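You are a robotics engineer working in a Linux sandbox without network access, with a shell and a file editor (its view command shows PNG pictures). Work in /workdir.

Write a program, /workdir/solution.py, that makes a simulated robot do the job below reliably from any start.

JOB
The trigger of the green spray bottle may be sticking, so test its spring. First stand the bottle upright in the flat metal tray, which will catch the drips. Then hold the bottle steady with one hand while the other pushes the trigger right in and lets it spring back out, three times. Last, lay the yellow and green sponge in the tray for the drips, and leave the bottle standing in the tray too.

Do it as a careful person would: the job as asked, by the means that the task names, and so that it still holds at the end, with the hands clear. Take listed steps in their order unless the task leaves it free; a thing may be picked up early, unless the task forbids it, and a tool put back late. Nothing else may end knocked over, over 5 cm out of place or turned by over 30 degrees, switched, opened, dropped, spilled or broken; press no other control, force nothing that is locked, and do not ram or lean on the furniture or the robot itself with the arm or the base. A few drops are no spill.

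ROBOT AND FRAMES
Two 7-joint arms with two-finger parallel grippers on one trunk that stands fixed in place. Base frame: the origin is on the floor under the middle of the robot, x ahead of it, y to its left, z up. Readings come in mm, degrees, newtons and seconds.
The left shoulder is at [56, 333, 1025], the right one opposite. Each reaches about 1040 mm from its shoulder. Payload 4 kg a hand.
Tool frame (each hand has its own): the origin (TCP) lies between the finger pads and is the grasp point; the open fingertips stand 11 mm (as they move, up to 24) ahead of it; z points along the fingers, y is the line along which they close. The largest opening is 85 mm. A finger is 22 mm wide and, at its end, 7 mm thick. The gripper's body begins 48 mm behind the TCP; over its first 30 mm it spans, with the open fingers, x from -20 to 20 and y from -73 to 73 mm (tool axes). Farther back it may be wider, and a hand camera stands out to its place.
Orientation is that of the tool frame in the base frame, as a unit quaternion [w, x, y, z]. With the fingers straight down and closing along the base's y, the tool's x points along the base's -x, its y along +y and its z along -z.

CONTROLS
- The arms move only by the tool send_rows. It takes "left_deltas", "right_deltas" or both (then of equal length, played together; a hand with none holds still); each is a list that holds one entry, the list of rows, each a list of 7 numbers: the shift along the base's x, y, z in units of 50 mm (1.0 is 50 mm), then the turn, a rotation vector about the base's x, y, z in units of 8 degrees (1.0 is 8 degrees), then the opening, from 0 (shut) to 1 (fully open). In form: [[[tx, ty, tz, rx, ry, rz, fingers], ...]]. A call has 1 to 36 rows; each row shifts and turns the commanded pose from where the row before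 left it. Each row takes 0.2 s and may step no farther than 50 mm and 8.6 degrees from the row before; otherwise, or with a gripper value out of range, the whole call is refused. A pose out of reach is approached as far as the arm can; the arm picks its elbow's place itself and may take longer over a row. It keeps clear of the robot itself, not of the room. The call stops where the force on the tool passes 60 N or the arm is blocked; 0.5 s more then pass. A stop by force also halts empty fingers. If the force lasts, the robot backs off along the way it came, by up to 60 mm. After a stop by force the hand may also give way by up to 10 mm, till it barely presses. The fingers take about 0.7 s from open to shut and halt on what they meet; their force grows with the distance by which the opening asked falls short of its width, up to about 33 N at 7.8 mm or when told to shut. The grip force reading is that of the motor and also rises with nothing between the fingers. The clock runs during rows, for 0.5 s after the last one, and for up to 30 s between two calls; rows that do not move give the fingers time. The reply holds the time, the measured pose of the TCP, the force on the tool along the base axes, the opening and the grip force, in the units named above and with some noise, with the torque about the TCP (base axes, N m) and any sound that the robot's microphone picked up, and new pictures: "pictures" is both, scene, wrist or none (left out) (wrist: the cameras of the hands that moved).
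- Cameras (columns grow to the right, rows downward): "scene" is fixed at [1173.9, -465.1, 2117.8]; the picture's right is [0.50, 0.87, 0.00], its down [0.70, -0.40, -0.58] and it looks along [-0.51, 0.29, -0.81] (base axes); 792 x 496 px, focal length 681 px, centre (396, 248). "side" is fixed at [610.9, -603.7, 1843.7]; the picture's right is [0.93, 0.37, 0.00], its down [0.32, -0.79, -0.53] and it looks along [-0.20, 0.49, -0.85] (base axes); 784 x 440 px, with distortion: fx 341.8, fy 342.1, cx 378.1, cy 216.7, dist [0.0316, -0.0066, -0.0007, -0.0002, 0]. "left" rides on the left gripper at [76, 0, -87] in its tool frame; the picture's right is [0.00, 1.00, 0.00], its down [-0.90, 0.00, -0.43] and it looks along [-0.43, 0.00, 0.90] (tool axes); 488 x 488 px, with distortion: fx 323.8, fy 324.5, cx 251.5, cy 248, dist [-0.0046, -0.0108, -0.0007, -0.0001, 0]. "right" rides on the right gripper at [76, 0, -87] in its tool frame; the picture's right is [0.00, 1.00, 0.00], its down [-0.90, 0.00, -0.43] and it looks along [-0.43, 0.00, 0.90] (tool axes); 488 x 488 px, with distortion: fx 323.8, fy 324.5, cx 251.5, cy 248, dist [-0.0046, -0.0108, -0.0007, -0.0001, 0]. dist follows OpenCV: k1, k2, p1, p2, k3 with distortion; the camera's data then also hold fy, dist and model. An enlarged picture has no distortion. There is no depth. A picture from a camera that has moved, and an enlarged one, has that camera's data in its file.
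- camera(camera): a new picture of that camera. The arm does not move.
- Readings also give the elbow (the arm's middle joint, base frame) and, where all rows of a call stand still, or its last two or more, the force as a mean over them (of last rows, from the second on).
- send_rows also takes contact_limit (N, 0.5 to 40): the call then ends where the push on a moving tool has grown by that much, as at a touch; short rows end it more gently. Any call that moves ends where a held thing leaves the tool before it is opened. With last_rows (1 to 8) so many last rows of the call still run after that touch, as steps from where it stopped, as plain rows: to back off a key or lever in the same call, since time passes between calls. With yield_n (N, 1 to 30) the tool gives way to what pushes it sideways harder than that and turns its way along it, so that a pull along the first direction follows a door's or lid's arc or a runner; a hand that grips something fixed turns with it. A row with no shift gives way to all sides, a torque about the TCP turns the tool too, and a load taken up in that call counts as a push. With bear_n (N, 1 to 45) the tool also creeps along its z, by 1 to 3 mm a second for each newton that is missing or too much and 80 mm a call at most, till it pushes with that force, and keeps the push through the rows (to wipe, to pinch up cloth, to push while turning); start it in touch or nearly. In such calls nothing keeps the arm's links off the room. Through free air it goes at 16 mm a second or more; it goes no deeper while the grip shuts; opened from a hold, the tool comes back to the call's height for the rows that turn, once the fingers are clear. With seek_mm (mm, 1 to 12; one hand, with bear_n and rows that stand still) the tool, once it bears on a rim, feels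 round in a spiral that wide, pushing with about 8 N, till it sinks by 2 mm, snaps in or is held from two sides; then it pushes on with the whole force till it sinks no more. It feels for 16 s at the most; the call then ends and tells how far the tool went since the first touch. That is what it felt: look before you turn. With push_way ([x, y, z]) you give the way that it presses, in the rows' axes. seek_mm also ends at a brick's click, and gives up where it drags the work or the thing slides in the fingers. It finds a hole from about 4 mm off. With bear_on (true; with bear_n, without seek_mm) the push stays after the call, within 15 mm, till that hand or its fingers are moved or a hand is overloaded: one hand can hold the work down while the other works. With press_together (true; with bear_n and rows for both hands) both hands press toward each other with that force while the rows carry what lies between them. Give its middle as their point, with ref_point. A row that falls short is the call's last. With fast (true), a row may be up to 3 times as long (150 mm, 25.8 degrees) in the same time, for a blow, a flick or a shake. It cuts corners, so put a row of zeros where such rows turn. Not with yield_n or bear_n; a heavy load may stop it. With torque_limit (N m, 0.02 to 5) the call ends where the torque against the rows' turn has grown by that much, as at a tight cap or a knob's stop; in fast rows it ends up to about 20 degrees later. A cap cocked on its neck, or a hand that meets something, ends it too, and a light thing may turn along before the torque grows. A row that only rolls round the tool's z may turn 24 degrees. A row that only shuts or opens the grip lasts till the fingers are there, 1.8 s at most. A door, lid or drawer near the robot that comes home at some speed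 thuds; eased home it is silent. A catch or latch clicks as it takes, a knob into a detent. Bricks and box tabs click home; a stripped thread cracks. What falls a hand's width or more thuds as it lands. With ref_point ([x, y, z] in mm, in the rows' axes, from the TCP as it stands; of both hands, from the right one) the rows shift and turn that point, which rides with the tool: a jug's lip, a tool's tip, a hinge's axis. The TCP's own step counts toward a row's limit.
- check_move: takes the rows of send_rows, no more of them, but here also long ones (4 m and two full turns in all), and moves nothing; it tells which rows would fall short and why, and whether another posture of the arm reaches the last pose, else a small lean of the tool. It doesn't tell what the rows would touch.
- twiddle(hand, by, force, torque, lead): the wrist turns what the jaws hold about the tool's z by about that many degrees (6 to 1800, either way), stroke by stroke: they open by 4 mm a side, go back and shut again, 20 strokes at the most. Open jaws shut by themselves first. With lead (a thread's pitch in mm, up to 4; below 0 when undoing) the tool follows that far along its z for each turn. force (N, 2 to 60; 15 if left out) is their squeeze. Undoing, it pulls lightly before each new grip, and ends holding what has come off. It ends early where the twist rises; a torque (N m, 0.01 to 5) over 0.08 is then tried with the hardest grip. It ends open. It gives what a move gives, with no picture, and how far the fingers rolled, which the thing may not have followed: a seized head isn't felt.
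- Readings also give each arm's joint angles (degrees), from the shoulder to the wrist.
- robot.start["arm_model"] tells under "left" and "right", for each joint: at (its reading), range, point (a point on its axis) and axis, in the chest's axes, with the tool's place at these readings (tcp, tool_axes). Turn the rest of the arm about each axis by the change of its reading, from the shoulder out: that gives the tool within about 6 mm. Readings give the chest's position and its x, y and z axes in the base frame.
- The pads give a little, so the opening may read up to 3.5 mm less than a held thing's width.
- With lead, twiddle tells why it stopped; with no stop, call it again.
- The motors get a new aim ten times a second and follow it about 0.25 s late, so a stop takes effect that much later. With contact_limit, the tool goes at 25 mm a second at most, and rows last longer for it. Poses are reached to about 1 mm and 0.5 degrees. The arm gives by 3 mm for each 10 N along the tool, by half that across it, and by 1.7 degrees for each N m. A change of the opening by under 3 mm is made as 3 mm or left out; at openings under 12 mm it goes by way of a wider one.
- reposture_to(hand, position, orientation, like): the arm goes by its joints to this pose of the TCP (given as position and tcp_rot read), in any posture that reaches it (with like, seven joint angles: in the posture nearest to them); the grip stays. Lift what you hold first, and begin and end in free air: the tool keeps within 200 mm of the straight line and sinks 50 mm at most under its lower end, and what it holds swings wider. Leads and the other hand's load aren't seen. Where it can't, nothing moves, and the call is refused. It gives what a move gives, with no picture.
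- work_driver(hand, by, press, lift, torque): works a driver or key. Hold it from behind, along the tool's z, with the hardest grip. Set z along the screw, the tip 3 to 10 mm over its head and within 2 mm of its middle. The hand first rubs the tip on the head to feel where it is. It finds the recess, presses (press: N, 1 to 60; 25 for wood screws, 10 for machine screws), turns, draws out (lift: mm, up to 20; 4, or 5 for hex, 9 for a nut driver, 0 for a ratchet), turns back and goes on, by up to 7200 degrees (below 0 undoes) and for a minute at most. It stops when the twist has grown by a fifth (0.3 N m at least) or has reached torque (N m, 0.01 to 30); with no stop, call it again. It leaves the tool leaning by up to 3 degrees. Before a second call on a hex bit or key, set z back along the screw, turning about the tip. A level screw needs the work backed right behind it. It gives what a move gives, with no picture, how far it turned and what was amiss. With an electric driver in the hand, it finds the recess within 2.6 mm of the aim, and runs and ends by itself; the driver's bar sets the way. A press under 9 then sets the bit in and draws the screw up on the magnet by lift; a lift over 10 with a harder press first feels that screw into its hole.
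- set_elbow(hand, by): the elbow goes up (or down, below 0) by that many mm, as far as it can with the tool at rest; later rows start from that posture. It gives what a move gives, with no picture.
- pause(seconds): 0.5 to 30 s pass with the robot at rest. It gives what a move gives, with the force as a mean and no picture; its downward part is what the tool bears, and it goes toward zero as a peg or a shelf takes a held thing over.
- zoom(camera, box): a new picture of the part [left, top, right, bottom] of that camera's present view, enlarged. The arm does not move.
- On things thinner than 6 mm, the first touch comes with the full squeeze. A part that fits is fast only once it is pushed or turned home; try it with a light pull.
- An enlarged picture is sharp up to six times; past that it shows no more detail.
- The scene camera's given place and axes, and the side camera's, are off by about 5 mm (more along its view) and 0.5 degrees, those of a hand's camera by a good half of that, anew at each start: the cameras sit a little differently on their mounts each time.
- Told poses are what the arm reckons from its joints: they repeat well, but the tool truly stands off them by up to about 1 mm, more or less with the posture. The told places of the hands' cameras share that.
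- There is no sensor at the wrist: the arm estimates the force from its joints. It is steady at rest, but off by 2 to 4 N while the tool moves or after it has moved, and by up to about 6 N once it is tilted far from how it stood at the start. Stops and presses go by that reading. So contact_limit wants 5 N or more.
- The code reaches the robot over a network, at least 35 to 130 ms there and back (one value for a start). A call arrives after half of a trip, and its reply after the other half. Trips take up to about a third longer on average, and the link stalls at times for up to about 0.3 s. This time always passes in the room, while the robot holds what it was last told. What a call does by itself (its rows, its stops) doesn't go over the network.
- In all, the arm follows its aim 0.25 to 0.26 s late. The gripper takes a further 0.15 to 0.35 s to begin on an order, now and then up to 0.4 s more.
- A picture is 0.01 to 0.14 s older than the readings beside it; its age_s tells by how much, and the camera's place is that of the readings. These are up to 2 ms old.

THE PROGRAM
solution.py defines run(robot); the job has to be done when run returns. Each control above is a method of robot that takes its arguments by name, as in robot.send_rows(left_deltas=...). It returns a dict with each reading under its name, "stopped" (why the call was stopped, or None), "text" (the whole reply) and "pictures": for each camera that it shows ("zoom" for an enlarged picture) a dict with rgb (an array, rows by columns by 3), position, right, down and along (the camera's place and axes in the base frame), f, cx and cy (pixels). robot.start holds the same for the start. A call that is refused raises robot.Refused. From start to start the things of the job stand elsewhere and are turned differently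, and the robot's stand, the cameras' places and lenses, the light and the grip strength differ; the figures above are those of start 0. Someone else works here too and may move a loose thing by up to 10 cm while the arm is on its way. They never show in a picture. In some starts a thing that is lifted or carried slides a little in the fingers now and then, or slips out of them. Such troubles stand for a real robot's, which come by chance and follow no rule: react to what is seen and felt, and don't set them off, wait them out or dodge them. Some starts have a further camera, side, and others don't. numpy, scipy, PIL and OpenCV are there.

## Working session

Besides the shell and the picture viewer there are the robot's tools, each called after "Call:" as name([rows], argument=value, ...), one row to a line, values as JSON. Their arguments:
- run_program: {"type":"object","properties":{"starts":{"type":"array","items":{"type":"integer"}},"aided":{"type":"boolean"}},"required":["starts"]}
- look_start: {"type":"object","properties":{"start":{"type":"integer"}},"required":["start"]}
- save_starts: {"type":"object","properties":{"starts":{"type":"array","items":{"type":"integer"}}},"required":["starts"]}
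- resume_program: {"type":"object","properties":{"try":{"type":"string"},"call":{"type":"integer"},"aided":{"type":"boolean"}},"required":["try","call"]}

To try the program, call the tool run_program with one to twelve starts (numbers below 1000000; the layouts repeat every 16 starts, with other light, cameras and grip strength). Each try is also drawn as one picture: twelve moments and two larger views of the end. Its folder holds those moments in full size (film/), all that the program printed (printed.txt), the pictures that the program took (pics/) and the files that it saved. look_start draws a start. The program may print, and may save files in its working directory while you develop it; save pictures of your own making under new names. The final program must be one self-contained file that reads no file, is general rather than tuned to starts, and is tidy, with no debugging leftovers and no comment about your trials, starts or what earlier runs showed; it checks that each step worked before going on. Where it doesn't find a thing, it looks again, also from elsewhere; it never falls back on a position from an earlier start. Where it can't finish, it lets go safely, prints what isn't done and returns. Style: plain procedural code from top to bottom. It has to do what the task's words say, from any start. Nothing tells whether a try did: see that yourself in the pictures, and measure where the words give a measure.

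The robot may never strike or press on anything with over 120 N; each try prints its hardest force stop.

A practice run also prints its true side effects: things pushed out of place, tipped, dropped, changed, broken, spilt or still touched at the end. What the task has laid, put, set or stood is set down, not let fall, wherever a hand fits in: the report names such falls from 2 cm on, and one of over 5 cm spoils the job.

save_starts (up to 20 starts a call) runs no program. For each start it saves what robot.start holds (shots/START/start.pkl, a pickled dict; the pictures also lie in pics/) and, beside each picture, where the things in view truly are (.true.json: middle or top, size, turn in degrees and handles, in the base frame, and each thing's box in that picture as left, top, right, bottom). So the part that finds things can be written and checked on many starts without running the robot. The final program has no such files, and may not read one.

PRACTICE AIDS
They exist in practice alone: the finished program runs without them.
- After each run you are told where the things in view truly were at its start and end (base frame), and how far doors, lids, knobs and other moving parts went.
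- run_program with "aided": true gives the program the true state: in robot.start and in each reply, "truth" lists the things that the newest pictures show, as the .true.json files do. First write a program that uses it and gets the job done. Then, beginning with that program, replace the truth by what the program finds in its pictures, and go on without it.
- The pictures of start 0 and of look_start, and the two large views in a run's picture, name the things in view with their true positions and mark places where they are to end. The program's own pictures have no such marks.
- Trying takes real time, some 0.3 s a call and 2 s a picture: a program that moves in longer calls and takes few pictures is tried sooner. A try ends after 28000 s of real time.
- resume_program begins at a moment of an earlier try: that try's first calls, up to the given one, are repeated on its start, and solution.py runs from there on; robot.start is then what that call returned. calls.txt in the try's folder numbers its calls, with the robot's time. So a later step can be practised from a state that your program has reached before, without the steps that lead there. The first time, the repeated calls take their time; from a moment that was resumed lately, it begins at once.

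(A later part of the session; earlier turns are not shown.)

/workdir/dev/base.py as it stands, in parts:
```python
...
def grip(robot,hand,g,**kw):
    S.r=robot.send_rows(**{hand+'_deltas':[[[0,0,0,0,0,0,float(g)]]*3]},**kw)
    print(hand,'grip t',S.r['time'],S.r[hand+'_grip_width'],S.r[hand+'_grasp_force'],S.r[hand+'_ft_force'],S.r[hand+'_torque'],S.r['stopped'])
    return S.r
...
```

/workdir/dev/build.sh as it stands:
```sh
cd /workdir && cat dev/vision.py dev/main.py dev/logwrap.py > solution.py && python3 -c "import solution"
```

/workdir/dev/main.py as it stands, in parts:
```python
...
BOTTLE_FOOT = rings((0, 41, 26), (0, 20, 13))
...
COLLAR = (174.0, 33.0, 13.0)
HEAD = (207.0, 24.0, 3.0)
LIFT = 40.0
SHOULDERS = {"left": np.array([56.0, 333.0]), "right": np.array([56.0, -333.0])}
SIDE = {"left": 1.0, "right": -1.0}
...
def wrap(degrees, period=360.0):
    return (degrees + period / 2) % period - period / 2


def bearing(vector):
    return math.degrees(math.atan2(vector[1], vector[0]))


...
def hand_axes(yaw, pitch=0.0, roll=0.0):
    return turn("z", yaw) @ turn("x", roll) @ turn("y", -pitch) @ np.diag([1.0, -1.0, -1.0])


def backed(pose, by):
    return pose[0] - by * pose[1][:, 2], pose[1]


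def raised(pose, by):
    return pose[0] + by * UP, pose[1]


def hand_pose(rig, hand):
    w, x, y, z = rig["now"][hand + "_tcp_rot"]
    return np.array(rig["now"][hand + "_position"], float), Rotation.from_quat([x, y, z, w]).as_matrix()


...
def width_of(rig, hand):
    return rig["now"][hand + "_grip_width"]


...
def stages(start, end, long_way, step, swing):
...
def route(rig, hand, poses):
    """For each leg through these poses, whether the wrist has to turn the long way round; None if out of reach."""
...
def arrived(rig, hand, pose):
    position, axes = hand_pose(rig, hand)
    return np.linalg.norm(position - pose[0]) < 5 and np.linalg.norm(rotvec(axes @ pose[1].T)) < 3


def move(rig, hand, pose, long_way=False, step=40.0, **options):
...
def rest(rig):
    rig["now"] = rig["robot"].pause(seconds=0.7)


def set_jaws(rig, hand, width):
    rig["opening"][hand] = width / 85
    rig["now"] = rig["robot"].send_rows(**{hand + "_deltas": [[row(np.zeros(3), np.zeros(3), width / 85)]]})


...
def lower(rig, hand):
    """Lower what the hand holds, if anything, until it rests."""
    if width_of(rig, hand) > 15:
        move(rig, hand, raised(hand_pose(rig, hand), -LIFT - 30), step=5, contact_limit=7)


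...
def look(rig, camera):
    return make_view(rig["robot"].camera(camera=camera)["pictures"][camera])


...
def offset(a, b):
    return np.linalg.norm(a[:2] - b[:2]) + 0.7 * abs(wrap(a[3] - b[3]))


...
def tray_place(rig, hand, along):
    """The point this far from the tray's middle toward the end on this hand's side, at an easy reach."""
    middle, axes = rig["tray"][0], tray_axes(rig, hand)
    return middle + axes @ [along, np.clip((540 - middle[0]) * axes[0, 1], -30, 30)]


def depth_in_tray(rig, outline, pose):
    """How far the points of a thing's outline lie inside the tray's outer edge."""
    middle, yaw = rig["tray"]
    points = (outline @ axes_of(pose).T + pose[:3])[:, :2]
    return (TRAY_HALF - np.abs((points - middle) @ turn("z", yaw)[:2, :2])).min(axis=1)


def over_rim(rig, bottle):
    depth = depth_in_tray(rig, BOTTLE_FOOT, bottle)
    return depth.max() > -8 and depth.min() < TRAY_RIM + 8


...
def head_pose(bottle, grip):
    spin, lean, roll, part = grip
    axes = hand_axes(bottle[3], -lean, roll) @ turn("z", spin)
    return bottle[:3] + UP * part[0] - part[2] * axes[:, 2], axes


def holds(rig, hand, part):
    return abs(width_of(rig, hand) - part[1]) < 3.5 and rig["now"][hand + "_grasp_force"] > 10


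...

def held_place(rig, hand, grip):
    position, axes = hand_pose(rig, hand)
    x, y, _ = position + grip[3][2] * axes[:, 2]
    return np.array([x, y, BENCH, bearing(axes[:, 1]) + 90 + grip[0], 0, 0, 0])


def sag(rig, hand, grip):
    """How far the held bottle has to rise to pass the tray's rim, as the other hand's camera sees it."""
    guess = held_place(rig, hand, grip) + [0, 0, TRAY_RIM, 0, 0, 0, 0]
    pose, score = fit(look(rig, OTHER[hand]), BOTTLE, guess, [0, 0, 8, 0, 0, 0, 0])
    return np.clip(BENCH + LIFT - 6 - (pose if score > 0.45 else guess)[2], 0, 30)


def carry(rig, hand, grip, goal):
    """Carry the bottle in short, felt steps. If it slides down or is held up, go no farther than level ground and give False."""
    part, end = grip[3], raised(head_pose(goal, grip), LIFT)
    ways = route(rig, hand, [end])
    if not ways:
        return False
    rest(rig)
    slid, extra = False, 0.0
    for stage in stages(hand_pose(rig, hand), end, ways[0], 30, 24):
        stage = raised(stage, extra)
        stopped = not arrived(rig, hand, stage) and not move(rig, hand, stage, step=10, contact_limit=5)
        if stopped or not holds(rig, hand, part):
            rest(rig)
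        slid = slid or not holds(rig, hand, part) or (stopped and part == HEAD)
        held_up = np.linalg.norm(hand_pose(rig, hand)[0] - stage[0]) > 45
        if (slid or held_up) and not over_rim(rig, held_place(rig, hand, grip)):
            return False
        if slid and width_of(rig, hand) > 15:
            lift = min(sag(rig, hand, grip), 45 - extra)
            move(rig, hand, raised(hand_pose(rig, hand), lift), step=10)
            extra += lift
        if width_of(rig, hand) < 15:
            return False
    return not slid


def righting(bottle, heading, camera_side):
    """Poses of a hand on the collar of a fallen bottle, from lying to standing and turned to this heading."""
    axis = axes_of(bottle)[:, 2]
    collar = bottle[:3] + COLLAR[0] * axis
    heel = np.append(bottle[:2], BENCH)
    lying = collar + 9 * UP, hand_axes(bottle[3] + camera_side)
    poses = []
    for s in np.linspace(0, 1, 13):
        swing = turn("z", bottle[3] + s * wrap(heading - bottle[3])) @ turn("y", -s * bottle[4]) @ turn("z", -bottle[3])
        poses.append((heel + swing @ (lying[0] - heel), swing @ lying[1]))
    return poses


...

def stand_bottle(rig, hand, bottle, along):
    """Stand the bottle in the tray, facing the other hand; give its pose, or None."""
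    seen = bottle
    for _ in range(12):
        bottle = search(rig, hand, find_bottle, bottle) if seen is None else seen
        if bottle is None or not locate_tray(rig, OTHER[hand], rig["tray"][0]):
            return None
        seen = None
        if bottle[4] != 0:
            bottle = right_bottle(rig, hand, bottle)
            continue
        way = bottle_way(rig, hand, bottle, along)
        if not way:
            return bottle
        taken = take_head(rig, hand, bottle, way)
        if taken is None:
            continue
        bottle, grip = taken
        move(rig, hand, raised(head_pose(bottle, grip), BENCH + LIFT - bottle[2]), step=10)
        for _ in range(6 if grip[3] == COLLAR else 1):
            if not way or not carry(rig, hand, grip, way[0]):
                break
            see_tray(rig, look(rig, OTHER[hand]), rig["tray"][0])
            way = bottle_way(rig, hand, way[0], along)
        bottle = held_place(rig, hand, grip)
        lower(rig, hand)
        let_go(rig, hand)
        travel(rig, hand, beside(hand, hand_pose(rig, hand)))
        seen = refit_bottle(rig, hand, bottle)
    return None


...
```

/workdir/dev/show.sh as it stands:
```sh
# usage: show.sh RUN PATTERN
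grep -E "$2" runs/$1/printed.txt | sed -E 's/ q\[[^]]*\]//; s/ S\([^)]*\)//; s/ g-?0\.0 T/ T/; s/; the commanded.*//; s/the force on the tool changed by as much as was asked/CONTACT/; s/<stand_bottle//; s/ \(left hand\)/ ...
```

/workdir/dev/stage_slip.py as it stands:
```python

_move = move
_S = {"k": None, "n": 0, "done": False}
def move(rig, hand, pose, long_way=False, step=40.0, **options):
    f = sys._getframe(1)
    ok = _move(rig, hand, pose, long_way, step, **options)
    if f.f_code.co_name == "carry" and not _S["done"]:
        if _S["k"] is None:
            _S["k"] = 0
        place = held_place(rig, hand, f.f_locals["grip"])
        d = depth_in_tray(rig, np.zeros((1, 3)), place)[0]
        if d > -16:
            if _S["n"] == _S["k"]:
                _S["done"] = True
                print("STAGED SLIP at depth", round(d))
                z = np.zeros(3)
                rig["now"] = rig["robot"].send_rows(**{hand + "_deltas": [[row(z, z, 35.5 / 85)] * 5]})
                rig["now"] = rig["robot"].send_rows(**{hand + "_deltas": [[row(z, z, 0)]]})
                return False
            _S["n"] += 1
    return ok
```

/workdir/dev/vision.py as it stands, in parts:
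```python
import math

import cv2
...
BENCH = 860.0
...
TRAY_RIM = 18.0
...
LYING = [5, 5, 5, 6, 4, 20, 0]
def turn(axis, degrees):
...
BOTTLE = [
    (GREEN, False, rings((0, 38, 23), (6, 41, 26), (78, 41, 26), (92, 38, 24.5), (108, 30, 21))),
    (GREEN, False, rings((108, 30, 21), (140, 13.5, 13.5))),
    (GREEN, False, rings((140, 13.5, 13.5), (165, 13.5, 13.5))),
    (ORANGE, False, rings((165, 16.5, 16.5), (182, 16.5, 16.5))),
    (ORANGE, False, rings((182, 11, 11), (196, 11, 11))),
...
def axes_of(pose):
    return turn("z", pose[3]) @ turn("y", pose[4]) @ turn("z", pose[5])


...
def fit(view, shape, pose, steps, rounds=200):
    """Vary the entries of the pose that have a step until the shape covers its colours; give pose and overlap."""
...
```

```bash
cd /workdir && sh dev/show.sh 017_start41 "." | sed -n 12,75p | cut -c1-190; sh dev/show.sh 017_start46 "." | grep -A12 STAGED | grep fit
```

```text
    find_tray (array([594. , -14.6]), np.float64(86.0), 0.3891546428203583)
#9 camera right locate_tray B(549,392,860 -7 t0) T(595,-14 -94)
    find_tray (array([594. , -14.6]), np.float64(86.0), 0.39201003313064575)
#17 t26.4 move<move<take_head l [537, 330, 1127] w85.2 g0.0 F[-0.9, 0.8, 0.3] B(549,392,860 -7 t0) T(595,-14 -94) 
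#18 camera left refit_bottle<take_head B(549,392,860 -7 t0) T(595,-14 -94)
    fit (array([548. , 390.3, 860. , 352.1,   0. ,   0. ,   0. ]), 0.9043889442223316)
#19 t27.6 move<move<take_head l [549, 392, 1116] w85.2 g0.0 F[1.5, -0.2, 0.8] B(549,392,860 -7 t0) T(595,-14 -94) 
#20 t31.0 move<move<take_head l [548, 389, 1047] w85.2 g0.1 F[-0.5, 0.9, 1.3] B(549,392,860 -7 t0) T(595,-14 -94) 
#21 camera left refit_bottle<take_head B(549,392,860 -7 t0) T(595,-14 -94)
    fit (array([548.6, 390.9, 860. , 351.6,   0. ,   0. ,   0. ]), 0.9024398885130563)
#22 t33.0 set_jaws<take_head l [548, 390, 1048] w32.8 g31.7 F[0.2, 1.7, 1.3] B(549,391,860 -7 t1) T(595,-14 -94) 
#23 t34.4 move<move l [548, 390, 1087] w32.8 g31.3 F[0.1, 0.5, -6.3] B(549,391,899 -7 t1) T(595,-14 -94) 
#25 t35.9 rest<carry r [398, -130, 1260] w85.2 g0.1 F[-1.8, -0.5, 2.1] B(549,390,899 -7 t1) T(595,-14 -94) 
#26 t37.6 move<move<carry l [554, 364, 1087] w32.8 g31.5 F[0.3, 1.8, -4.6] B(555,365,899 -7 t1) T(595,-14 -94) 
#27 t38.8 move<move<carry l [555, 358, 1087] w32.8 g0.1 F[0.3, 1.0, 1.2] B(667,350,841 -5 t60) T(595,-14 -94) stopped in row 2: CONTACT
#28 t40.2 rest<carry r [398, -130, 1260] w85.2 g0.1 F[-1.7, -0.7, 2.3] B(731,305,856 82 t91) T(595,-14 -94) 
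#29 t41.8 set_jaws<let_go l [555, 358, 1087] w85.2 g0.0 F[0.4, 1.2, 1.3] B(731,305,856 82 t91) T(595,-14 -94) 
#30 t43.2 move<move<let_go l [555, 358, 1166] w85.2 g0.1 F[0.7, 0.9, -0.6] B(731,305,856 82 t91) T(595,-14 -94) 
#32 t44.4 move<move<travel l [546, 298, 1166] w85.2 g0.1 F[0.4, 1.6, 1.5] B(731,305,856 82 t91) T(595,-14 -94) 
#33 camera left refit_bottle B(731,305,856 82 t91) T(595,-14 -94)
    fit (array([555. , 357.7, 860. ,  -6.9,   0. ,   0. ,   0. ]), 0.0)
    find_bottle (array([619.4, 318.2, 892.9, 351.5,  89.6, 257.5,   0. ]), 0.6874410793757358)
#35 t48.0 move<move<rise l [547, 298, 1190] w85.2 g0.0 F[-1.0, 0.5, 0.2] B(731,305,856 82 t91) T(595,-14 -94) 
#36 t50.9 swing_to<perch<search l [385, 349, 1260] w85.2 g0.1 F[0.4, -0.2, 1.1] B(731,305,856 82 t91) T(595,-14 -94) 
#37 camera left search B(731,305,856 82 t91) T(595,-14 -94)
    find_bottle (array([618.2, 317.5, 887.2,  -8.6,  93. ,  96. ,   0. ]), 0.8425849067584491)
#38 camera right locate_tray B(731,305,856 82 t91) T(595,-14 -94)
    find_tray (array([594. , -14.6]), np.float64(86.0), 0.3914945721626282)
   check: left hand would fall short: row 2 (row 2: joint 6 at its end (1 is at the shoulder); short by 114.0 mm and 9.0 degrees; no clear p
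   check: left hand would fall short: row 4, 5, 6 (row 4: joint 6 at its end (1 is at the shoulder); short by 67.0 mm and 27.0 degrees; no c
   check: left hand would fall short: row 3, 4, 5, 6 (row 3: joint 6 at its end (1 is at the shoulder); short by 3.0 mm and 1.0 degrees; no 
   check: left hand would fall short: row 2 (row 2: joint 6 at its end (1 is at the shoulder); short by 114.0 mm and 9.0 degrees; no clear p
   check: left hand would fall short: row 4, 5, 6 (row 4: joint 6 at its end (1 is at the shoulder); short by 67.0 mm and 27.0 degrees; no c
   check: left hand would fall short: row 3, 4, 5, 6 (row 3: joint 6 at its end (1 is at the shoulder); short by 3.0 mm and 1.0 degrees; no 
   check: left hand would fall short: row 2 (row 2: joint 6 at its end (1 is at the shoulder); short by 114.0 mm and 9.0 degrees; no clear p
   check: left hand would fall short: row 4, 5, 6 (row 4: joint 6 at its end (1 is at the shoulder); short by 67.0 mm and 27.0 degrees; no c
   check: left hand would fall short: row 3, 4, 5, 6 (row 3: joint 6 at its end (1 is at the shoulder); short by 3.0 mm and 1.0 degrees; no 
   check: left hand would fall short: row 2 (row 2: joint 6 at its end (1 is at the shoulder); short by 114.0 mm and 9.0 degrees; no clear p
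   check: left hand would fall short: row 4, 5, 6 (row 4: joint 6 at its end (1 is at the shoulder); short by 67.0 mm and 27.0 degrees; no c
   check: left hand would fall short: row 3, 4, 5, 6 (row 3: joint 6 at its end (1 is at the shoulder); short by 3.0 mm and 1.0 degrees; no 
   check: left hand would fall short: row 2 (row 2: joint 6 at its end (1 is at the shoulder); short by 114.0 mm and 9.0 degrees; no clear p
   check: left hand would fall short: row 4, 5, 6 (row 4: joint 6 at its end (1 is at the shoulder); short by 67.0 mm and 27.0 degrees; no c
   check: left hand would fall short: row 3, 4, 5, 6 (row 3: joint 6 at its end (1 is at the shoulder); short by 3.0 mm and 1.0 degrees; no 
#54 t56.8 swing_to<perch<search l [393, 323, 1260] w85.2 g0.0 F[-0.2, 0.3, 2.1] B(731,305,856 82 t91) T(595,-14 -94) 
#55 camera left search B(731,305,856 82 t91) T(595,-14 -94)
    find_bottle (array([626.9, 317.8, 864.3,  -8.5,  88.4,  92.6,   0. ]), 0.8384944057045131)
#56 camera right locate_tray B(731,305,856 82 t91) T(595,-14 -94)
    find_tray (array([594. , -14.6]), np.float64(86.0), 0.39201539754867554)
   check: left hand would fall short: row 2 (row 2: the arm is stretched; short by 109.0 mm and 10.0 degrees; no clear posture reaches the l
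   check: left hand would fall short: row 4, 5, 6 (row 4: joint 6 at its end (1 is at the shoulder); short by 66.0 mm and 28.0 degrees; no c
   check: left hand would fall short: row 3, 4, 5, 6 (row 3: joint 6 at its end (1 is at the shoulder); short by 6.0 mm and 3.0 degrees; no 
   check: left hand would fall short: row 2 (row 2: the arm is stretched; short by 109.0 mm and 10.0 degrees; no clear posture reaches the l
   check: left hand would fall short: row 4, 5, 6 (row 4: joint 6 at its end (1 is at the shoulder); short by 66.0 mm and 28.0 degrees; no c
   check: left hand would fall short: row 3, 4, 5, 6 (row 3: joint 6 at its end (1 is at the shoulder); short by 6.0 mm and 3.0 degrees; no 
   check: left hand would fall short: row 2 (row 2: the arm is stretched; short by 109.0 mm and 10.0 degrees; no clear posture reaches the l
   check: left hand would fall short: row 4, 5, 6 (row 4: joint 6 at its end (1 is at the shoulder); short by 66.0 mm and 28.0 degrees; no c
   check: left hand would fall short: row 3, 4, 5, 6 (row 3: joint 6 at its end (1 is at the shoulder); short by 6.0 mm and 3.0 degrees; no 
   check: left hand would fall short: row 2 (row 2: the arm is stretched; short by 109.0 mm and 10.0 degrees; no clear posture reaches the l
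   check: left hand would fall short: row 4, 5, 6 (row 4: joint 6 at its end (1 is at the shoulder); short by 66.0 mm and 28.0 degrees; no c
   check: left hand would fall short: row 3, 4, 5, 6 (row 3: joint 6 at its end (1 is at the shoulder); short by 6.0 mm and 3.0 degrees; no 
   check: left hand would fall short: row 2 (row 2: the arm is stretched; short by 109.0 mm and 10.0 degrees; no clear posture reaches the l
   check: left hand would fall short: row 4, 5, 6 (row 4: joint 6 at its end (1 is at the shoulder); short by 66.0 mm and 28.0 degrees; no c
   check: left hand would fall short: row 3, 4, 5, 6 (row 3: joint 6 at its end (1 is at the shoulder); short by 6.0 mm and 3.0 degrees; no 
#72 t62.5 swing_to<perch<search l [402, 324, 1260] w85.2 g0.0 F[-1.8, -0.3, 2.6] B(731,305,856 82 t91) T(595,-14 -94) 
    fit (array([563. , 232.5, 887.4, 180. ,   0. ,   0. ,   0. ]), 0.7594736187031852)
    fit (array([563. , 205.5, 896.5, 180. ,   0. ,   0. ,   0. ]), 0.7568730536185679)
```

View /workdir/runs/017_start41/film.png

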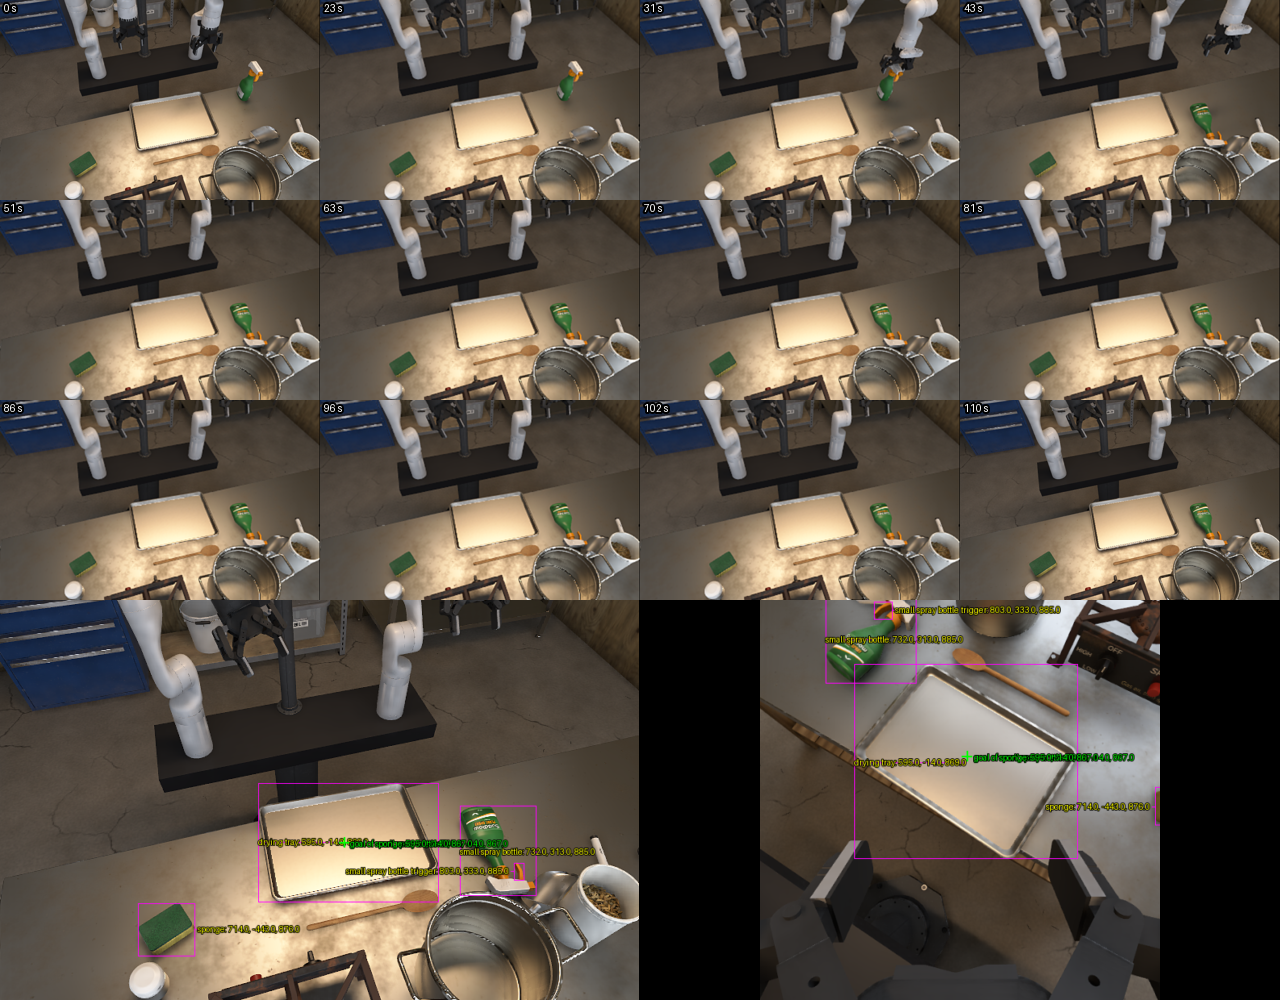

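```bash
cd /workdir && python3 - <<'E'
s=open('dev/main.py').read()
def rep(a,b,n=1):
    global s
    assert s.count(a)==n,(a,s.count(a))
    s=s.replace(a,b)
rep('''def over_rim(rig, bottle):
    depth = depth_in_tray(rig, BOTTLE_FOOT, bottle)
    return depth.max() > -8 and depth.min() < TRAY_RIM + 8
''','''def rim_gap(rig, bottle):
    """How far the bottle's foot is from the tray's rim, inside or outside; below 0 when over it."""
    depth = depth_in_tray(rig, BOTTLE_FOOT, bottle)
    return max(-depth.max(), depth.min() - TRAY_RIM)
''')
rep('''def held_place(rig, hand, grip):
    position, axes = hand_pose(rig, hand)
    x, y, _ = position + grip[3][2] * axes[:, 2]
    return np.array([x, y, BENCH, bearing(axes[:, 1]) + 90 + grip[0], 0, 0, 0])
''','''def held_place(pose, grip):
    position, axes = pose
    x, y, _ = position + grip[3][2] * axes[:, 2]
    return np.array([x, y, BENCH, bearing(axes[:, 1]) + 90 + grip[0], 0, 0, 0])


def aloft(rig, pose, grip):
    """This pose of the hand at carrying height: the bottle clear of the rim, and elsewhere too low to topple if it falls."""
    place = held_place(pose, grip)
    return raised(head_pose(place, grip), np.clip(LIFT + 10 - rim_gap(rig, place), LIFT / 2, LIFT))
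''')
rep('guess = held_place(rig, hand, grip) +','guess = held_place(hand_pose(rig, hand), grip) +')
a=s.index('def carry(rig'); b=s.index('def righting(')
s=s[:a]+'''def carry(rig, hand, grip, goal):
    """Carry the bottle in short, felt steps. If it slides down or is held up, go no farther than level ground and give False."""
    part, end = grip[3], aloft(rig, head_pose(goal, grip), grip)
    ways = route(rig, hand, [end])
    if not ways:
        return False
    rest(rig)
    slid, extra = False, 0.0
    for stage in stages(hand_pose(rig, hand), end, ways[0], 30, 24):
        stage = raised(aloft(rig, stage, grip), extra)
        stopped = not arrived(rig, hand, stage) and not move(rig, hand, stage, step=10, contact_limit=5)
        if stopped or not holds(rig, hand, part):
            rest(rig)
        here = hand_pose(rig, hand)
        slid = slid or not holds(rig, hand, part) or (stopped and part == HEAD)
        held_up = np.linalg.norm(here[0] - stage[0]) > 45
        if (slid or held_up) and rim_gap(rig, held_place(here, grip)) > 8:
            return False
        if slid and width_of(rig, hand) > 15:
            extra = np.clip(extra + sag(rig, hand, grip), 14, 45)
            move(rig, hand, raised(aloft(rig, here, grip), extra), step=10)
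        if width_of(rig, hand) < 15:
            return False
    return not slid


'''+s[b:]
rep('''        move(rig, hand, raised(head_pose(bottle, grip), BENCH + LIFT - bottle[2]), step=10)
''','''        move(rig, hand, aloft(rig, head_pose(bottle, grip), grip), step=10)
''')
rep('bottle = held_place(rig, hand, grip)','bottle = held_place(hand_pose(rig, hand), grip)')

a=s.index('def righting('); b=s.index('def stand_bottle(')
s=s[:a]+'''def righting(bottle, heading, lean, spin):
    """Poses of a hand on the collar of a fallen bottle, from lying to standing with the fingers toward this heading."""
    heel = np.append(bottle[:2], BENCH)
    axes = hand_axes(bottle[3], lean) @ turn("z", spin)
    position = bottle[:3] + COLLAR[0] * axes_of(bottle)[:, 2] - 9 * axes[:, 2]
    poses = []
    for s in np.linspace(0, 1, 13):
        swing = turn("z", bottle[3] + s * wrap(heading - bottle[3])) @ turn("y", -s * bottle[4]) @ turn("z", -bottle[3])
        poses.append((heel + swing @ (position - heel), swing @ axes))
    return poses


def right_bottle(rig, hand, bottle):
    """Take a fallen bottle by the collar, swing it up over its heel and stand it on level ground; give where, or None."""
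    outward = bearing(bottle[:2] - SHOULDERS[hand])
    for lean, aside, spin in itertools.product((0, 15), (0, -45, 45, -90, 90), (0, 180)):
        manner = outward + aside * SIDE[hand], lean, spin
        poses = righting(bottle, *manner)
        ways = route(rig, hand, [backed(poses[0], 170), poses[0]] + poses[3::3] + [raised(poses[-1], LIFT)])
        if ways:
            break
    else:
        return None
    set_jaws(rig, hand, 54)
    move(rig, hand, backed(poses[0], 170), ways[0])
    seen, score = fit(look(rig, hand), BOTTLE, bottle, LYING, 400)
    if score > 0.6 and offset(seen, bottle) < 30:
        bottle = seen
        poses = righting(bottle, *manner)
        move(rig, hand, backed(poses[0], 80))
        move(rig, hand, poses[0], step=10, contact_limit=7)
        set_jaws(rig, hand, 0)
        for pose in poses[1:]:
            if holds(rig, hand, COLLAR):
                move(rig, hand, pose, step=12)
    if holds(rig, hand, COLLAR):
        position, axes = raised(hand_pose(rig, hand), 25)
        bottle = np.array([*(position + 9 * axes[:, 2])[:2], BENCH, 0, 0, 0, 0])
        depth = depth_in_tray(rig, np.zeros((1, 3)), bottle)[0]
        level = bottle[:2] if not -55 < depth < 75 else tray_place(rig, hand, 85 if depth > 0 else 255)
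        move(rig, hand, (position, axes), step=10)
        move(rig, hand, (position + np.append(level - bottle[:2], 0), axes), step=10)
        lower(rig, hand)
        bottle[:2] = level
    set_jaws(rig, hand, 54)
    move(rig, hand, backed(hand_pose(rig, hand), 100), step=20)
    set_jaws(rig, hand, 85)
    return bottle


'''+s[b:]
rep('''            bottle = right_bottle(rig, hand, bottle)
            continue
''','''            bottle = right_bottle(rig, hand, bottle)
            if bottle is None:
                return None
            continue
''')
open('dev/main.py','w').write(s)
s=open('dev/vision.py').read()
s=s.replace('import math\n','import itertools\nimport math\n',1)
open('dev/vision.py','w').write(s)
s=open('dev/stage_slip.py').read()
s=s.replace('held_place(rig, hand, f.f_locals["grip"])','held_place(hand_pose(rig, hand), f.f_locals["grip"])')
open('dev/stage_slip.py','w').write(s)
E
sh dev/build.sh; sed -n 25,38p runs/017_start41/calls.txt
```

```text
25 35.9 s pause
26 37.6 s send_rows
27 38.8 s send_rows
28 40.2 s pause
29 41.8 s send_rows
30 43.2 s send_rows
31 43.3 s check_move
32 44.4 s send_rows
33 44.5 s camera
34 47.2 s check_move
35 48.0 s send_rows
36 50.9 s reposture_to
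37 51.0 s camera
38 53.5 s camera
```

Call:
resume_program(try="017_start41", call=36, aided=true)

```text
start 41: the program ran to its end; ended at 200 s after 209 calls; force stops 0; side effects: sprayer tipped; picture: runs/018_start41/film.png
truly, at the start (base frame, mm): small spray bottle middle [557.0, 391.0, 972.0], turned 173.0 degrees; drying tray middle [595.0, -14.0, 869.0], turned -94.0 degrees; small spray bottle trigger middle [588.0, 387.0, 1040.0], turned to -0.0 degrees (shut 0.0, open 20.0); sponge middle [714.0, -443.0, 876.0]
truly, at the end (base frame, mm): small spray bottle middle [826.0, 273.0, 882.0], turned -116.0 degrees; drying tray middle [595.0, -14.0, 869.0], turned -94.0 degrees; small spray bottle trigger middle [900.0, 270.0, 876.0], turned to -0.0 degrees (shut 0.0, open 20.0); sponge middle [714.0, -443.0, 876.0]
truly, parts that move: small spray bottle trigger turns from 0 (shut) to 20 (open) degrees: -0 at the start, -0 to -0 on the way, -0 at the end; kitchen scale tare button slides from 0 (shut) to 2 (open) mm: -0 at the start, -0 to -0 on the way, -0 at the end
```

```bash
cd /workdir && sh dev/show.sh 018_start41 "." | head -48 | cut -c1-150
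```

```text
start B(731,305,856 82 t91) T(595,-14 -94)
    find_bottle (array([613. , 319.5, 900.6,  -7.6,  94. ,  94.2,   0. ]), 0.8294903936164115)
#1 t54.3 swing_to<perch<search l [388, 325, 1260] w85.2 g0.2 F[1.4, -0.8, 1.8] B(731,305,856 82 t91) T(595,-14 -94) 
#2 camera left search<locate B(731,305,856 82 t91) T(595,-14 -94)
    find_bottle (array([616.4, 318.3, 891.7, 351.4,  93.7,  96.2,   0. ]), 0.8353561896811142)
    find_tray (array([599., -15.]), np.float64(86.0), 0.33239272236824036)
#3 t58.0 swing_to<perch<locate_tray r [406, -129, 1260] w85.2 g0.1 F[-2.5, -0.7, 2.6] B(731,305,856 82 t91) T(595,-14 -94) 
#4 camera right locate_tray<do_job B(731,305,856 82 t91) T(595,-14 -94)
    find_tray (array([594.1, -12.1]), np.float64(86.0), 0.40848788619041443)
#5 camera right locate_tray B(731,305,856 82 t91) T(595,-14 -94)
    find_tray (array([594.1, -12.1]), np.float64(86.0), 0.4033295512199402)
   check: left hand would fall short: row 2 (row 2: joint 4 at its end (1 is at the shoulder); short by 69.0 mm and 6.0 degrees; no clear po
   check: left hand would fall short: row 4, 5, 6 (row 4: joint 6 at its end (1 is at the shoulder); short by 32.0 mm and 12.0 degrees; no c
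   check: left hand would fall short: row 4, 5, 6 (row 4: joint 6 at its end (1 is at the shoulder); short by 30.0 mm and 13.0 degrees; no c
   check: left hand would fall short: row 2 (row 2: joint 4 at its end (1 is at the shoulder); short by 69.0 mm and 6.0 degrees; no clear po
   check: left hand would fall short: row 4, 5, 6 (row 4: joint 6 at its end (1 is at the shoulder); short by 32.0 mm and 12.0 degrees; no c
   check: left hand would fall short: row 4, 5, 6 (row 4: joint 6 at its end (1 is at the shoulder); short by 30.0 mm and 13.0 degrees; no c
   check: left hand would fall short: row 2 (row 2: joint 4 at its end (1 is at the shoulder); short by 69.0 mm and 6.0 degrees; no clear po
   check: left hand would fall short: row 4, 5, 6 (row 4: joint 6 at its end (1 is at the shoulder); short by 32.0 mm and 12.0 degrees; no c
   check: left hand would fall short: row 4, 5, 6 (row 4: joint 6 at its end (1 is at the shoulder); short by 30.0 mm and 13.0 degrees; no c
   check: left hand would fall short: row 2 (row 2: joint 4 at its end (1 is at the shoulder); short by 69.0 mm and 6.0 degrees; no clear po
   check: left hand would fall short: row 4, 5, 6 (row 4: joint 6 at its end (1 is at the shoulder); short by 32.0 mm and 12.0 degrees; no c
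   check: left hand would fall short: row 4, 5, 6 (row 4: joint 6 at its end (1 is at the shoulder); short by 30.0 mm and 13.0 degrees; no c
   check: left hand would fall short: row 2 (row 2: joint 4 at its end (1 is at the shoulder); short by 69.0 mm and 6.0 degrees; no clear po
   check: left hand would fall short: row 4, 5, 6 (row 4: joint 6 at its end (1 is at the shoulder); short by 32.0 mm and 12.0 degrees; no c
   check: left hand would fall short: row 4, 5, 6 (row 4: joint 6 at its end (1 is at the shoulder); short by 30.0 mm and 13.0 degrees; no c
   check: left hand would fall short: row 8 (row 8: joint 4 at its end (1 is at the shoulder); short by 11.0 mm and 0.0 degrees; no clear po
   check: left hand would fall short: row 12 (row 12: joint 4, 6 at its end (1 is at the shoulder); short by 21.0 mm and 0.0 degrees; no cle
#42 t64.7 set_jaws<right_bottle l [389, 325, 1260] w54.4 g0.1 F[1.4, -0.5, 1.7] B(731,305,856 82 t91) T(595,-14 -94) 
#43 t67.9 move<right_bottle l [741, 298, 1053] w54.4 g0.0 F[-0.2, -0.3, 0.7] B(731,305,856 82 t91) T(595,-14 -94) 
#44 camera left right_bottle B(731,305,856 82 t91) T(595,-14 -94)
    fit (array([615.4, 318.8, 884.9, 351.7,  91.2,  97.8,   0. ]), 0.8450556366335812)
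#45 t69.5 move<right_bottle l [765, 296, 968] w54.4 g0.1 F[0.7, -0.4, 0.9] B(731,305,856 82 t91) T(595,-14 -94) 
#46 t73.3 move<right_bottle l [785, 295, 889] w54.4 g0.0 F[0.1, 0.7, 1.1] B(731,307,856 85 t91) T(595,-14 -94) 
#47 t75.5 set_jaws<right_bottle l [786, 295, 890] w32.8 g32.0 F[-0.3, 1.3, 2.1] B(733,303,856 82 t91) T(595,-14 -94) 
#48 t76.7 move<right_bottle l [778, 286, 911] w32.4 g31.9 F[-1.1, 0.0, -3.3] B(726,297,858 79 t83) T(595,-14 -94) 
#49 t78.1 move<right_bottle l [768, 278, 935] w0.0 g22.4 F[-0.5, -1.5, 1.7] B(734,289,855 77 t91) T(595,-14 -94) stopped in row 3: the held thing left
#50 t79.7 set_jaws<right_bottle l [768, 278, 935] w54.4 g0.0 F[-0.6, -1.4, 1.8] B(734,289,855 77 t91) T(595,-14 -94) 
#51 t81.5 move<right_bottle l [719, 291, 1022] w54.4 g0.0 F[-0.4, -0.4, 0.7] B(734,289,855 77 t91) T(595,-14 -94) 
#52 t83.0 set_jaws<right_bottle l [720, 291, 1022] w85.2 g0.0 F[-0.7, -0.4, 0.9] B(734,289,855 77 t91) T(595,-14 -94) 
#54 t84.7 move<rise<perch l [720, 291, 1190] w85.2 g0.1 F[-0.2, -0.3, 1.3] B(734,289,855 77 t91) T(595,-14 -94) 
#55 t87.8 swing_to<perch<search l [390, 324, 1260] w85.2 g0.1 F[0.1, -0.5, 2.0] B(734,289,855 77 t91) T(595,-14 -94) 
#56 camera left search B(734,289,855 77 t91) T(595,-14 -94)
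    find_bottle (array([627.5, 311.6, 873.9, -12.8,  90.1,  90.5,   0. ]), 0.8366147669042309)
#57 camera right locate_tray B(734,289,855 77 t91) T(595,-14 -94)
    find_tray (array([594.1, -12.1]), np.float64(86.0), 0.4019160270690918)
   check: left hand would fall short: row 2 (row 2: joint 4 at its end (1 is at the shoulder); short by 78.0 mm and 7.0 degrees; no clear po
   check: left hand would fall short: row 4, 5, 6, 7, 8, 9, 10 (row 4: joint 6 at its end (1 is at the shoulder); short by 38.0 mm and 29.0 
```

```bash
cd /workdir && sh dev/show.sh 018_start41 "right_bottle|Not done" | tail -n +14 | cut -c1-150 | head -70
```

```text
#87 camera left right_bottle B(734,289,855 77 t91) T(595,-14 -94)
#88 t99.8 move<right_bottle l [767, 280, 968] w54.4 g0.1 F[-1.2, -0.3, 1.1] B(734,289,855 77 t91) T(595,-14 -94) 
#89 t103.6 move<right_bottle l [787, 274, 891] w54.4 g0.0 F[-0.3, 0.6, 1.2] B(736,290,852 80 t92) T(595,-14 -94) 
#90 t105.0 set_jaws<right_bottle l [787, 275, 892] w32.8 g31.7 F[0.3, 1.8, 1.3] B(735,288,852 77 t92) T(595,-14 -94) 
#91 t106.1 move<right_bottle l [783, 277, 913] w32.8 g32.0 F[0.5, -0.5, -2.0] B(732,289,858 78 t84) T(595,-14 -94) 
#92 t107.6 move<right_bottle l [774, 283, 935] w32.8 g32.1 F[-1.0, -0.5, -2.0] B(726,294,856 79 t76) T(595,-14 -94) 
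#93 t108.6 move<right_bottle l [764, 287, 955] w32.8 g31.9 F[0.8, -0.9, -1.9] B(720,296,856 81 t67) T(595,-14 -94) 
#94 t110.4 move<right_bottle l [751, 291, 974] w32.8 g31.9 F[0.1, -1.2, -2.1] B(712,299,855 82 t59) T(595,-14 -94) 
#95 t112.1 move<right_bottle l [736, 295, 990] w32.8 g31.6 F[0.1, -0.8, 0.0] B(701,302,855 84 t51) T(595,-14 -94) 
#96 t113.2 move<right_bottle l [717, 300, 1003] w32.8 g31.9 F[1.7, -1.7, -1.7] B(688,305,856 85 t43) T(595,-14 -94) 
#97 t114.3 move<right_bottle l [697, 304, 1015] w32.8 g31.6 F[0.1, -3.2, -2.2] B(676,307,856 87 t35) T(595,-14 -94) 
#98 t115.4 move<right_bottle l [677, 308, 1026] w32.8 g31.9 F[-0.1, -2.3, -3.6] B(665,310,858 89 t25) T(595,-14 -94) 
#99 t116.4 move<right_bottle l [655, 310, 1030] w32.4 g31.8 F[-0.1, -3.8, -3.3] B(649,310,859 90 t17) T(595,-14 -94) 
#100 t117.4 move<right_bottle l [632, 312, 1034] w32.4 g31.9 F[0.1, -2.7, -3.8] B(634,313,863 91 t10) T(595,-14 -94) 
#101 t118.4 move<right_bottle l [610, 314, 1033] w32.4 g32.0 F[0.4, -2.0, -3.8] B(619,314,865 92 t2) T(595,-14 -94) 
#102 t120.0 move<right_bottle l [587, 315, 1032] w32.4 g31.6 F[0.5, -2.8, -3.8] B(602,315,865 93 t5) T(595,-14 -94) 
#103 t121.6 move<right_bottle l [587, 314, 1056] w32.4 g31.5 F[0.9, -3.2, -4.3] B(603,314,889 93 t6) T(595,-14 -94) 
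#104 t122.9 move<right_bottle l [587, 314, 1058] w32.4 g31.6 F[0.6, -2.8, -3.7] B(603,315,891 93 t5) T(595,-14 -94) 
#105 t125.2 move<lower<right_bottle l [586, 314, 1026] w32.4 g31.9 F[0.4, -2.6, -1.8] B(601,314,859 93 t5) T(595,-14 -94) stopped in row 8: CONTACT
#106 t126.6 set_jaws<right_bottle l [586, 314, 1026] w54.0 g0.1 F[0.8, -2.7, 1.2] B(608,317,858 91 t3) T(595,-14 -94) 
#107 t127.7 move<right_bottle l [577, 315, 1024] w54.0 g0.0 F[1.2, -3.0, 1.6] B(612,314,860 91 t0) T(595,-14 -94) left hand out of reach, approached a
#108 t128.9 set_jaws<right_bottle l [577, 315, 1024] w84.8 g0.1 F[1.6, -3.0, 1.4] B(612,314,860 91 t0) T(595,-14 -94) 
#143 t146.2 set_jaws<right_bottle l [386, 321, 1260] w54.0 g0.1 F[-1.0, -0.5, 0.3] B(746,368,855 129 t91) T(595,-14 -94) 
#144 t149.3 move<right_bottle l [750, 372, 1060] w54.0 g0.1 F[-0.4, 0.7, 0.0] B(746,368,855 129 t91) T(595,-14 -94) 
#145 camera left right_bottle B(746,368,855 129 t91) T(595,-14 -94)
#146 t151.5 move<right_bottle l [773, 388, 964] w54.0 g0.1 F[0.2, 0.6, 0.9] B(746,368,855 129 t91) T(595,-14 -94) 
#147 t156.2 move<right_bottle l [790, 401, 886] w54.0 g0.2 F[-0.9, -0.2, 3.8] B(746,371,850 132 t93) T(595,-14 -94) 
#148 t157.9 set_jaws<right_bottle l [790, 401, 889] w32.4 g32.0 F[-1.1, -0.5, 6.0] B(748,367,854 128 t92) T(595,-14 -94) 
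#149 t158.9 move<right_bottle l [790, 390, 902] w32.4 g31.4 F[-0.7, 0.3, -1.9] B(747,361,859 125 t87) T(595,-14 -94) 
#150 t160.1 move<right_bottle l [791, 377, 934] w32.4 g31.8 F[-1.5, 1.3, -3.7] B(749,352,858 122 t74) T(595,-14 -94) 
#151 t161.2 move<right_bottle l [784, 363, 952] w32.4 g32.1 F[-1.6, 1.0, -1.1] B(743,341,857 118 t67) T(595,-14 -94) 
#152 t162.6 move<right_bottle l [777, 350, 971] w32.4 g32.2 F[-0.9, 0.8, -1.2] B(739,333,857 115 t59) T(595,-14 -94) 
#153 t163.8 move<right_bottle l [764, 336, 988] w32.4 g32.0 F[-0.3, -0.1, -1.7] B(729,323,857 111 t51) T(595,-14 -94) 
#154 t165.8 move<right_bottle l [749, 326, 1003] w32.4 g31.1 F[-0.3, -2.3, -2.7] B(720,317,857 108 t42) T(595,-14 -94) 
#155 t167.0 move<right_bottle l [730, 312, 1016] w32.4 g31.6 F[-1.0, -1.8, -3.5] B(707,308,858 104 t34) T(595,-14 -94) 
#156 t168.0 move<right_bottle l [710, 306, 1023] w32.4 g32.1 F[0.1, -0.6, -3.2] B(693,303,859 101 t26) T(595,-14 -94) 
#157 t170.0 move<right_bottle l [687, 298, 1031] w32.4 g31.5 F[-0.3, -1.7, -4.4] B(677,297,862 97 t18) T(595,-14 -94) 
#158 t171.0 move<right_bottle l [664, 295, 1033] w32.4 g31.4 F[1.4, -2.3, -3.1] B(663,296,863 94 t10) T(595,-14 -94) 
#159 t172.1 move<right_bottle l [642, 294, 1033] w32.4 g31.5 F[0.9, -2.8, -3.4] B(646,294,866 90 t3) T(595,-14 -94) 
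#160 t173.3 move<right_bottle l [618, 298, 1029] w32.4 g31.9 F[1.9, -2.4, -4.1] B(631,298,862 87 t5) T(595,-14 -94) 
#161 t174.5 move<right_bottle l [618, 298, 1054] w32.4 g32.1 F[1.5, -2.2, -4.7] B(631,298,887 87 t6) T(595,-14 -94) 
#162 t175.3 move<right_bottle l [618, 298, 1053] w32.4 g31.8 F[1.7, -2.4, -4.6] B(631,297,886 87 t6) T(595,-14 -94) 
#163 t177.5 move<lower<right_bottle l [618, 298, 1026] w32.4 g31.9 F[0.6, -2.9, -1.8] B(630,297,859 87 t5) T(595,-14 -94) stopped in row 8: CONTACT
#164 t178.9 set_jaws<right_bottle l [618, 298, 1027] w54.0 g0.2 F[0.6, -3.3, 1.8] B(631,301,858 85 t5) T(595,-14 -94) 
#165 t180.5 move<right_bottle l [575, 301, 1010] w54.0 g0.1 F[0.4, -2.4, 1.7] B(643,295,860 85 t2) T(595,-14 -94) left hand out of reach, approached a
#166 t181.9 set_jaws<right_bottle l [575, 300, 1011] w85.2 g0.2 F[0.5, -2.7, 1.8] B(639,295,860 85 t1) T(595,-14 -94) 
Not done: standing the bottle in the tray, the test of its trigger and laying the sponge.
```

```bash
cd /workdir && python3 - <<'E'
s=open('dev/main.py').read()
def rep(a,b,n=1):
    global s
    assert s.count(a)==n,(a,s.count(a))
    s=s.replace(a,b)
rep('''poses[3::3] + [raised(poses[-1], LIFT)])''','''poses[3::3] + [backed(poses[-1], 120), raised(backed(poses[-1], 120), 120)])''')
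rep('''turn("y", -s * bottle[4])''','''turn("y", -s * (bottle[4] - 4))''')
rep('''    move(rig, hand, backed(hand_pose(rig, hand), 100), step=20)
    set_jaws(rig, hand, 85)''','''    move(rig, hand, backed(hand_pose(rig, hand), 110), step=20)
    set_jaws(rig, hand, 85)''')
open('dev/main.py','w').write(s)
E
sh dev/build.sh
```

```text
(no output)
```

Call:
resume_program(try="017_start41", call=36, aided=true)

```text
start 41: the program ran to its end; ended at 115 s after 107 calls; force stops 0; side effects: sprayer tipped; scoop was pushed out of place; picture: runs/019_start41/film.png
truly, at the start (base frame, mm): small spray bottle middle [557.0, 391.0, 972.0], turned 173.0 degrees; drying tray middle [595.0, -14.0, 869.0], turned -94.0 degrees; small spray bottle trigger middle [588.0, 387.0, 1040.0], turned to -0.0 degrees (shut 0.0, open 20.0); sponge middle [714.0, -443.0, 876.0]
truly, at the end (base frame, mm): small spray bottle middle [850.0, 286.0, 888.0], turned -116.0 degrees; drying tray middle [595.0, -14.0, 869.0], turned -94.0 degrees; small spray bottle trigger middle [925.0, 283.0, 893.0], turned to -0.0 degrees (shut 0.0, open 20.0); sponge middle [714.0, -443.0, 876.0]
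truly, parts that move: small spray bottle trigger turns from 0 (shut) to 20 (open) degrees: -0 at the start, -0 to -0 on the way, -0 at the end; kitchen scale tare button slides from 0 (shut) to 2 (open) mm: -0 at the start, -0 to -0 on the way, -0 at the end
```

```bash
cd /workdir && python3 dev/digest.py 019; sh dev/show.sh 019_start41 "right_bottle|Not done|rise" | cut -c1-130 | head -50
```

```text
019_start41 pk [] F 0 ang [] grasps 0 0 #64tilt7 #69slide144 | Not done: standing the bottle in the tray, the test of its trigger and laying the sponge.
#43 t65.1 set_jaws<right_bottle l [395, 324, 1260] w54.4 g0.0 F[0.8, -0.9, 2.2] B(731,305,856 82 t91) T(595,-14 -94) 
#44 t68.0 move<right_bottle l [753, 298, 1041] w54.4 g0.0 F[-0.2, -0.2, -0.3] B(731,305,856 82 t91) T(595,-14 -94) 
#45 camera left right_bottle B(731,305,856 82 t91) T(595,-14 -94)
#46 t69.3 move<right_bottle l [764, 297, 970] w54.4 g0.1 F[0.0, -0.3, 2.4] B(731,305,856 82 t91) T(595,-14 -94) 
#47 t73.9 move<right_bottle l [785, 293, 893] w54.4 g0.1 F[-1.2, 1.4, 0.0] B(732,307,856 84 t91) T(595,-14 -94) 
#48 t76.6 set_jaws<right_bottle l [785, 294, 892] w32.8 g31.8 F[-0.7, -1.0, 1.4] B(732,302,856 82 t91) T(595,-14 -94) 
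#49 t77.8 move<right_bottle l [778, 286, 913] w32.8 g31.7 F[-0.5, -1.3, -3.7] B(726,297,857 79 t83) T(595,-14 -94) 
#50 t79.8 move<right_bottle l [768, 278, 933] w32.8 g32.2 F[-0.3, 0.2, 0.5] B(720,291,857 76 t76) T(595,-14 -94) 
#51 t80.9 move<right_bottle l [755, 274, 953] w32.8 g31.9 F[0.5, -0.8, -2.7] B(712,288,856 73 t67) T(595,-14 -94) 
#52 t81.9 move<right_bottle l [742, 270, 970] w32.4 g31.6 F[-0.3, -2.0, -2.5] B(702,285,855 70 t60) T(595,-14 -94) 
#53 t82.9 move<right_bottle l [724, 270, 987] w32.4 g31.8 F[0.8, -1.5, -3.2] B(690,286,856 67 t52) T(595,-14 -94) 
#54 t83.9 move<right_bottle l [707, 271, 1001] w32.4 g32.0 F[0.2, -1.9, -1.8] B(678,286,856 65 t44) T(595,-14 -94) 
#55 t85.0 move<right_bottle l [689, 276, 1012] w32.4 g32.0 F[0.8, -1.8, -2.3] B(667,288,856 62 t37) T(595,-14 -94) 
#56 t86.0 move<right_bottle l [669, 283, 1022] w32.4 g32.2 F[0.7, -2.1, -3.9] B(652,294,859 58 t30) T(595,-14 -94) 
#57 t87.0 move<right_bottle l [651, 293, 1028] w32.4 g32.6 F[1.7, -2.0, -2.9] B(641,301,860 55 t22) T(595,-14 -94) 
#58 t88.1 move<right_bottle l [632, 304, 1034] w33.2 g15.2 F[1.0, -2.4, 0.4] B(631,301,857 52 t10) T(595,-14 -94) 
#59 t89.2 move<right_bottle l [616, 319, 1034] w33.2 g32.0 F[1.9, -2.8, -4.7] B(621,312,860 49 t3) T(595,-14 -94) 
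#60 t90.2 move<right_bottle l [600, 334, 1033] w33.2 g32.1 F[2.5, -2.0, -4.7] B(610,322,860 45 t5) T(595,-14 -94) 
#61 t91.5 move<right_bottle l [601, 333, 1058] w33.2 g31.4 F[2.2, -2.7, -5.2] B(610,321,884 45 t5) T(595,-14 -94) 
#62 t92.3 move<right_bottle l [601, 335, 1059] w33.2 g32.2 F[1.2, -2.8, -5.5] B(611,322,886 45 t5) T(595,-14 -94) 
#63 t94.5 move<lower<right_bottle l [600, 335, 1031] w33.2 g31.9 F[0.2, -3.1, -3.0] B(610,322,858 45 t5) T(595,-14 -94) stopped in
#64 t95.7 set_jaws<right_bottle l [600, 334, 1032] w54.4 g0.2 F[0.4, -3.7, 0.9] B(611,325,856 42 t7) T(595,-14 -94) 
#65 t97.5 move<right_bottle l [527, 413, 1009] w54.4 g0.3 F[3.1, -3.1, -1.0] B(552,395,856 35 t40) T(595,-14 -94) 
#66 t98.9 set_jaws<right_bottle l [527, 413, 1009] w85.2 g0.1 F[2.7, -2.8, -0.8] B(554,406,856 34 t41) T(595,-14 -94) 
#68 t100.7 move<rise<perch l [526, 414, 1190] w85.2 g0.1 F[1.8, -2.3, -4.3] B(541,448,995 43 t8) T(595,-14 -94) 
Not done: standing the bottle in the tray, the test of its trigger and laying the sponge.
```

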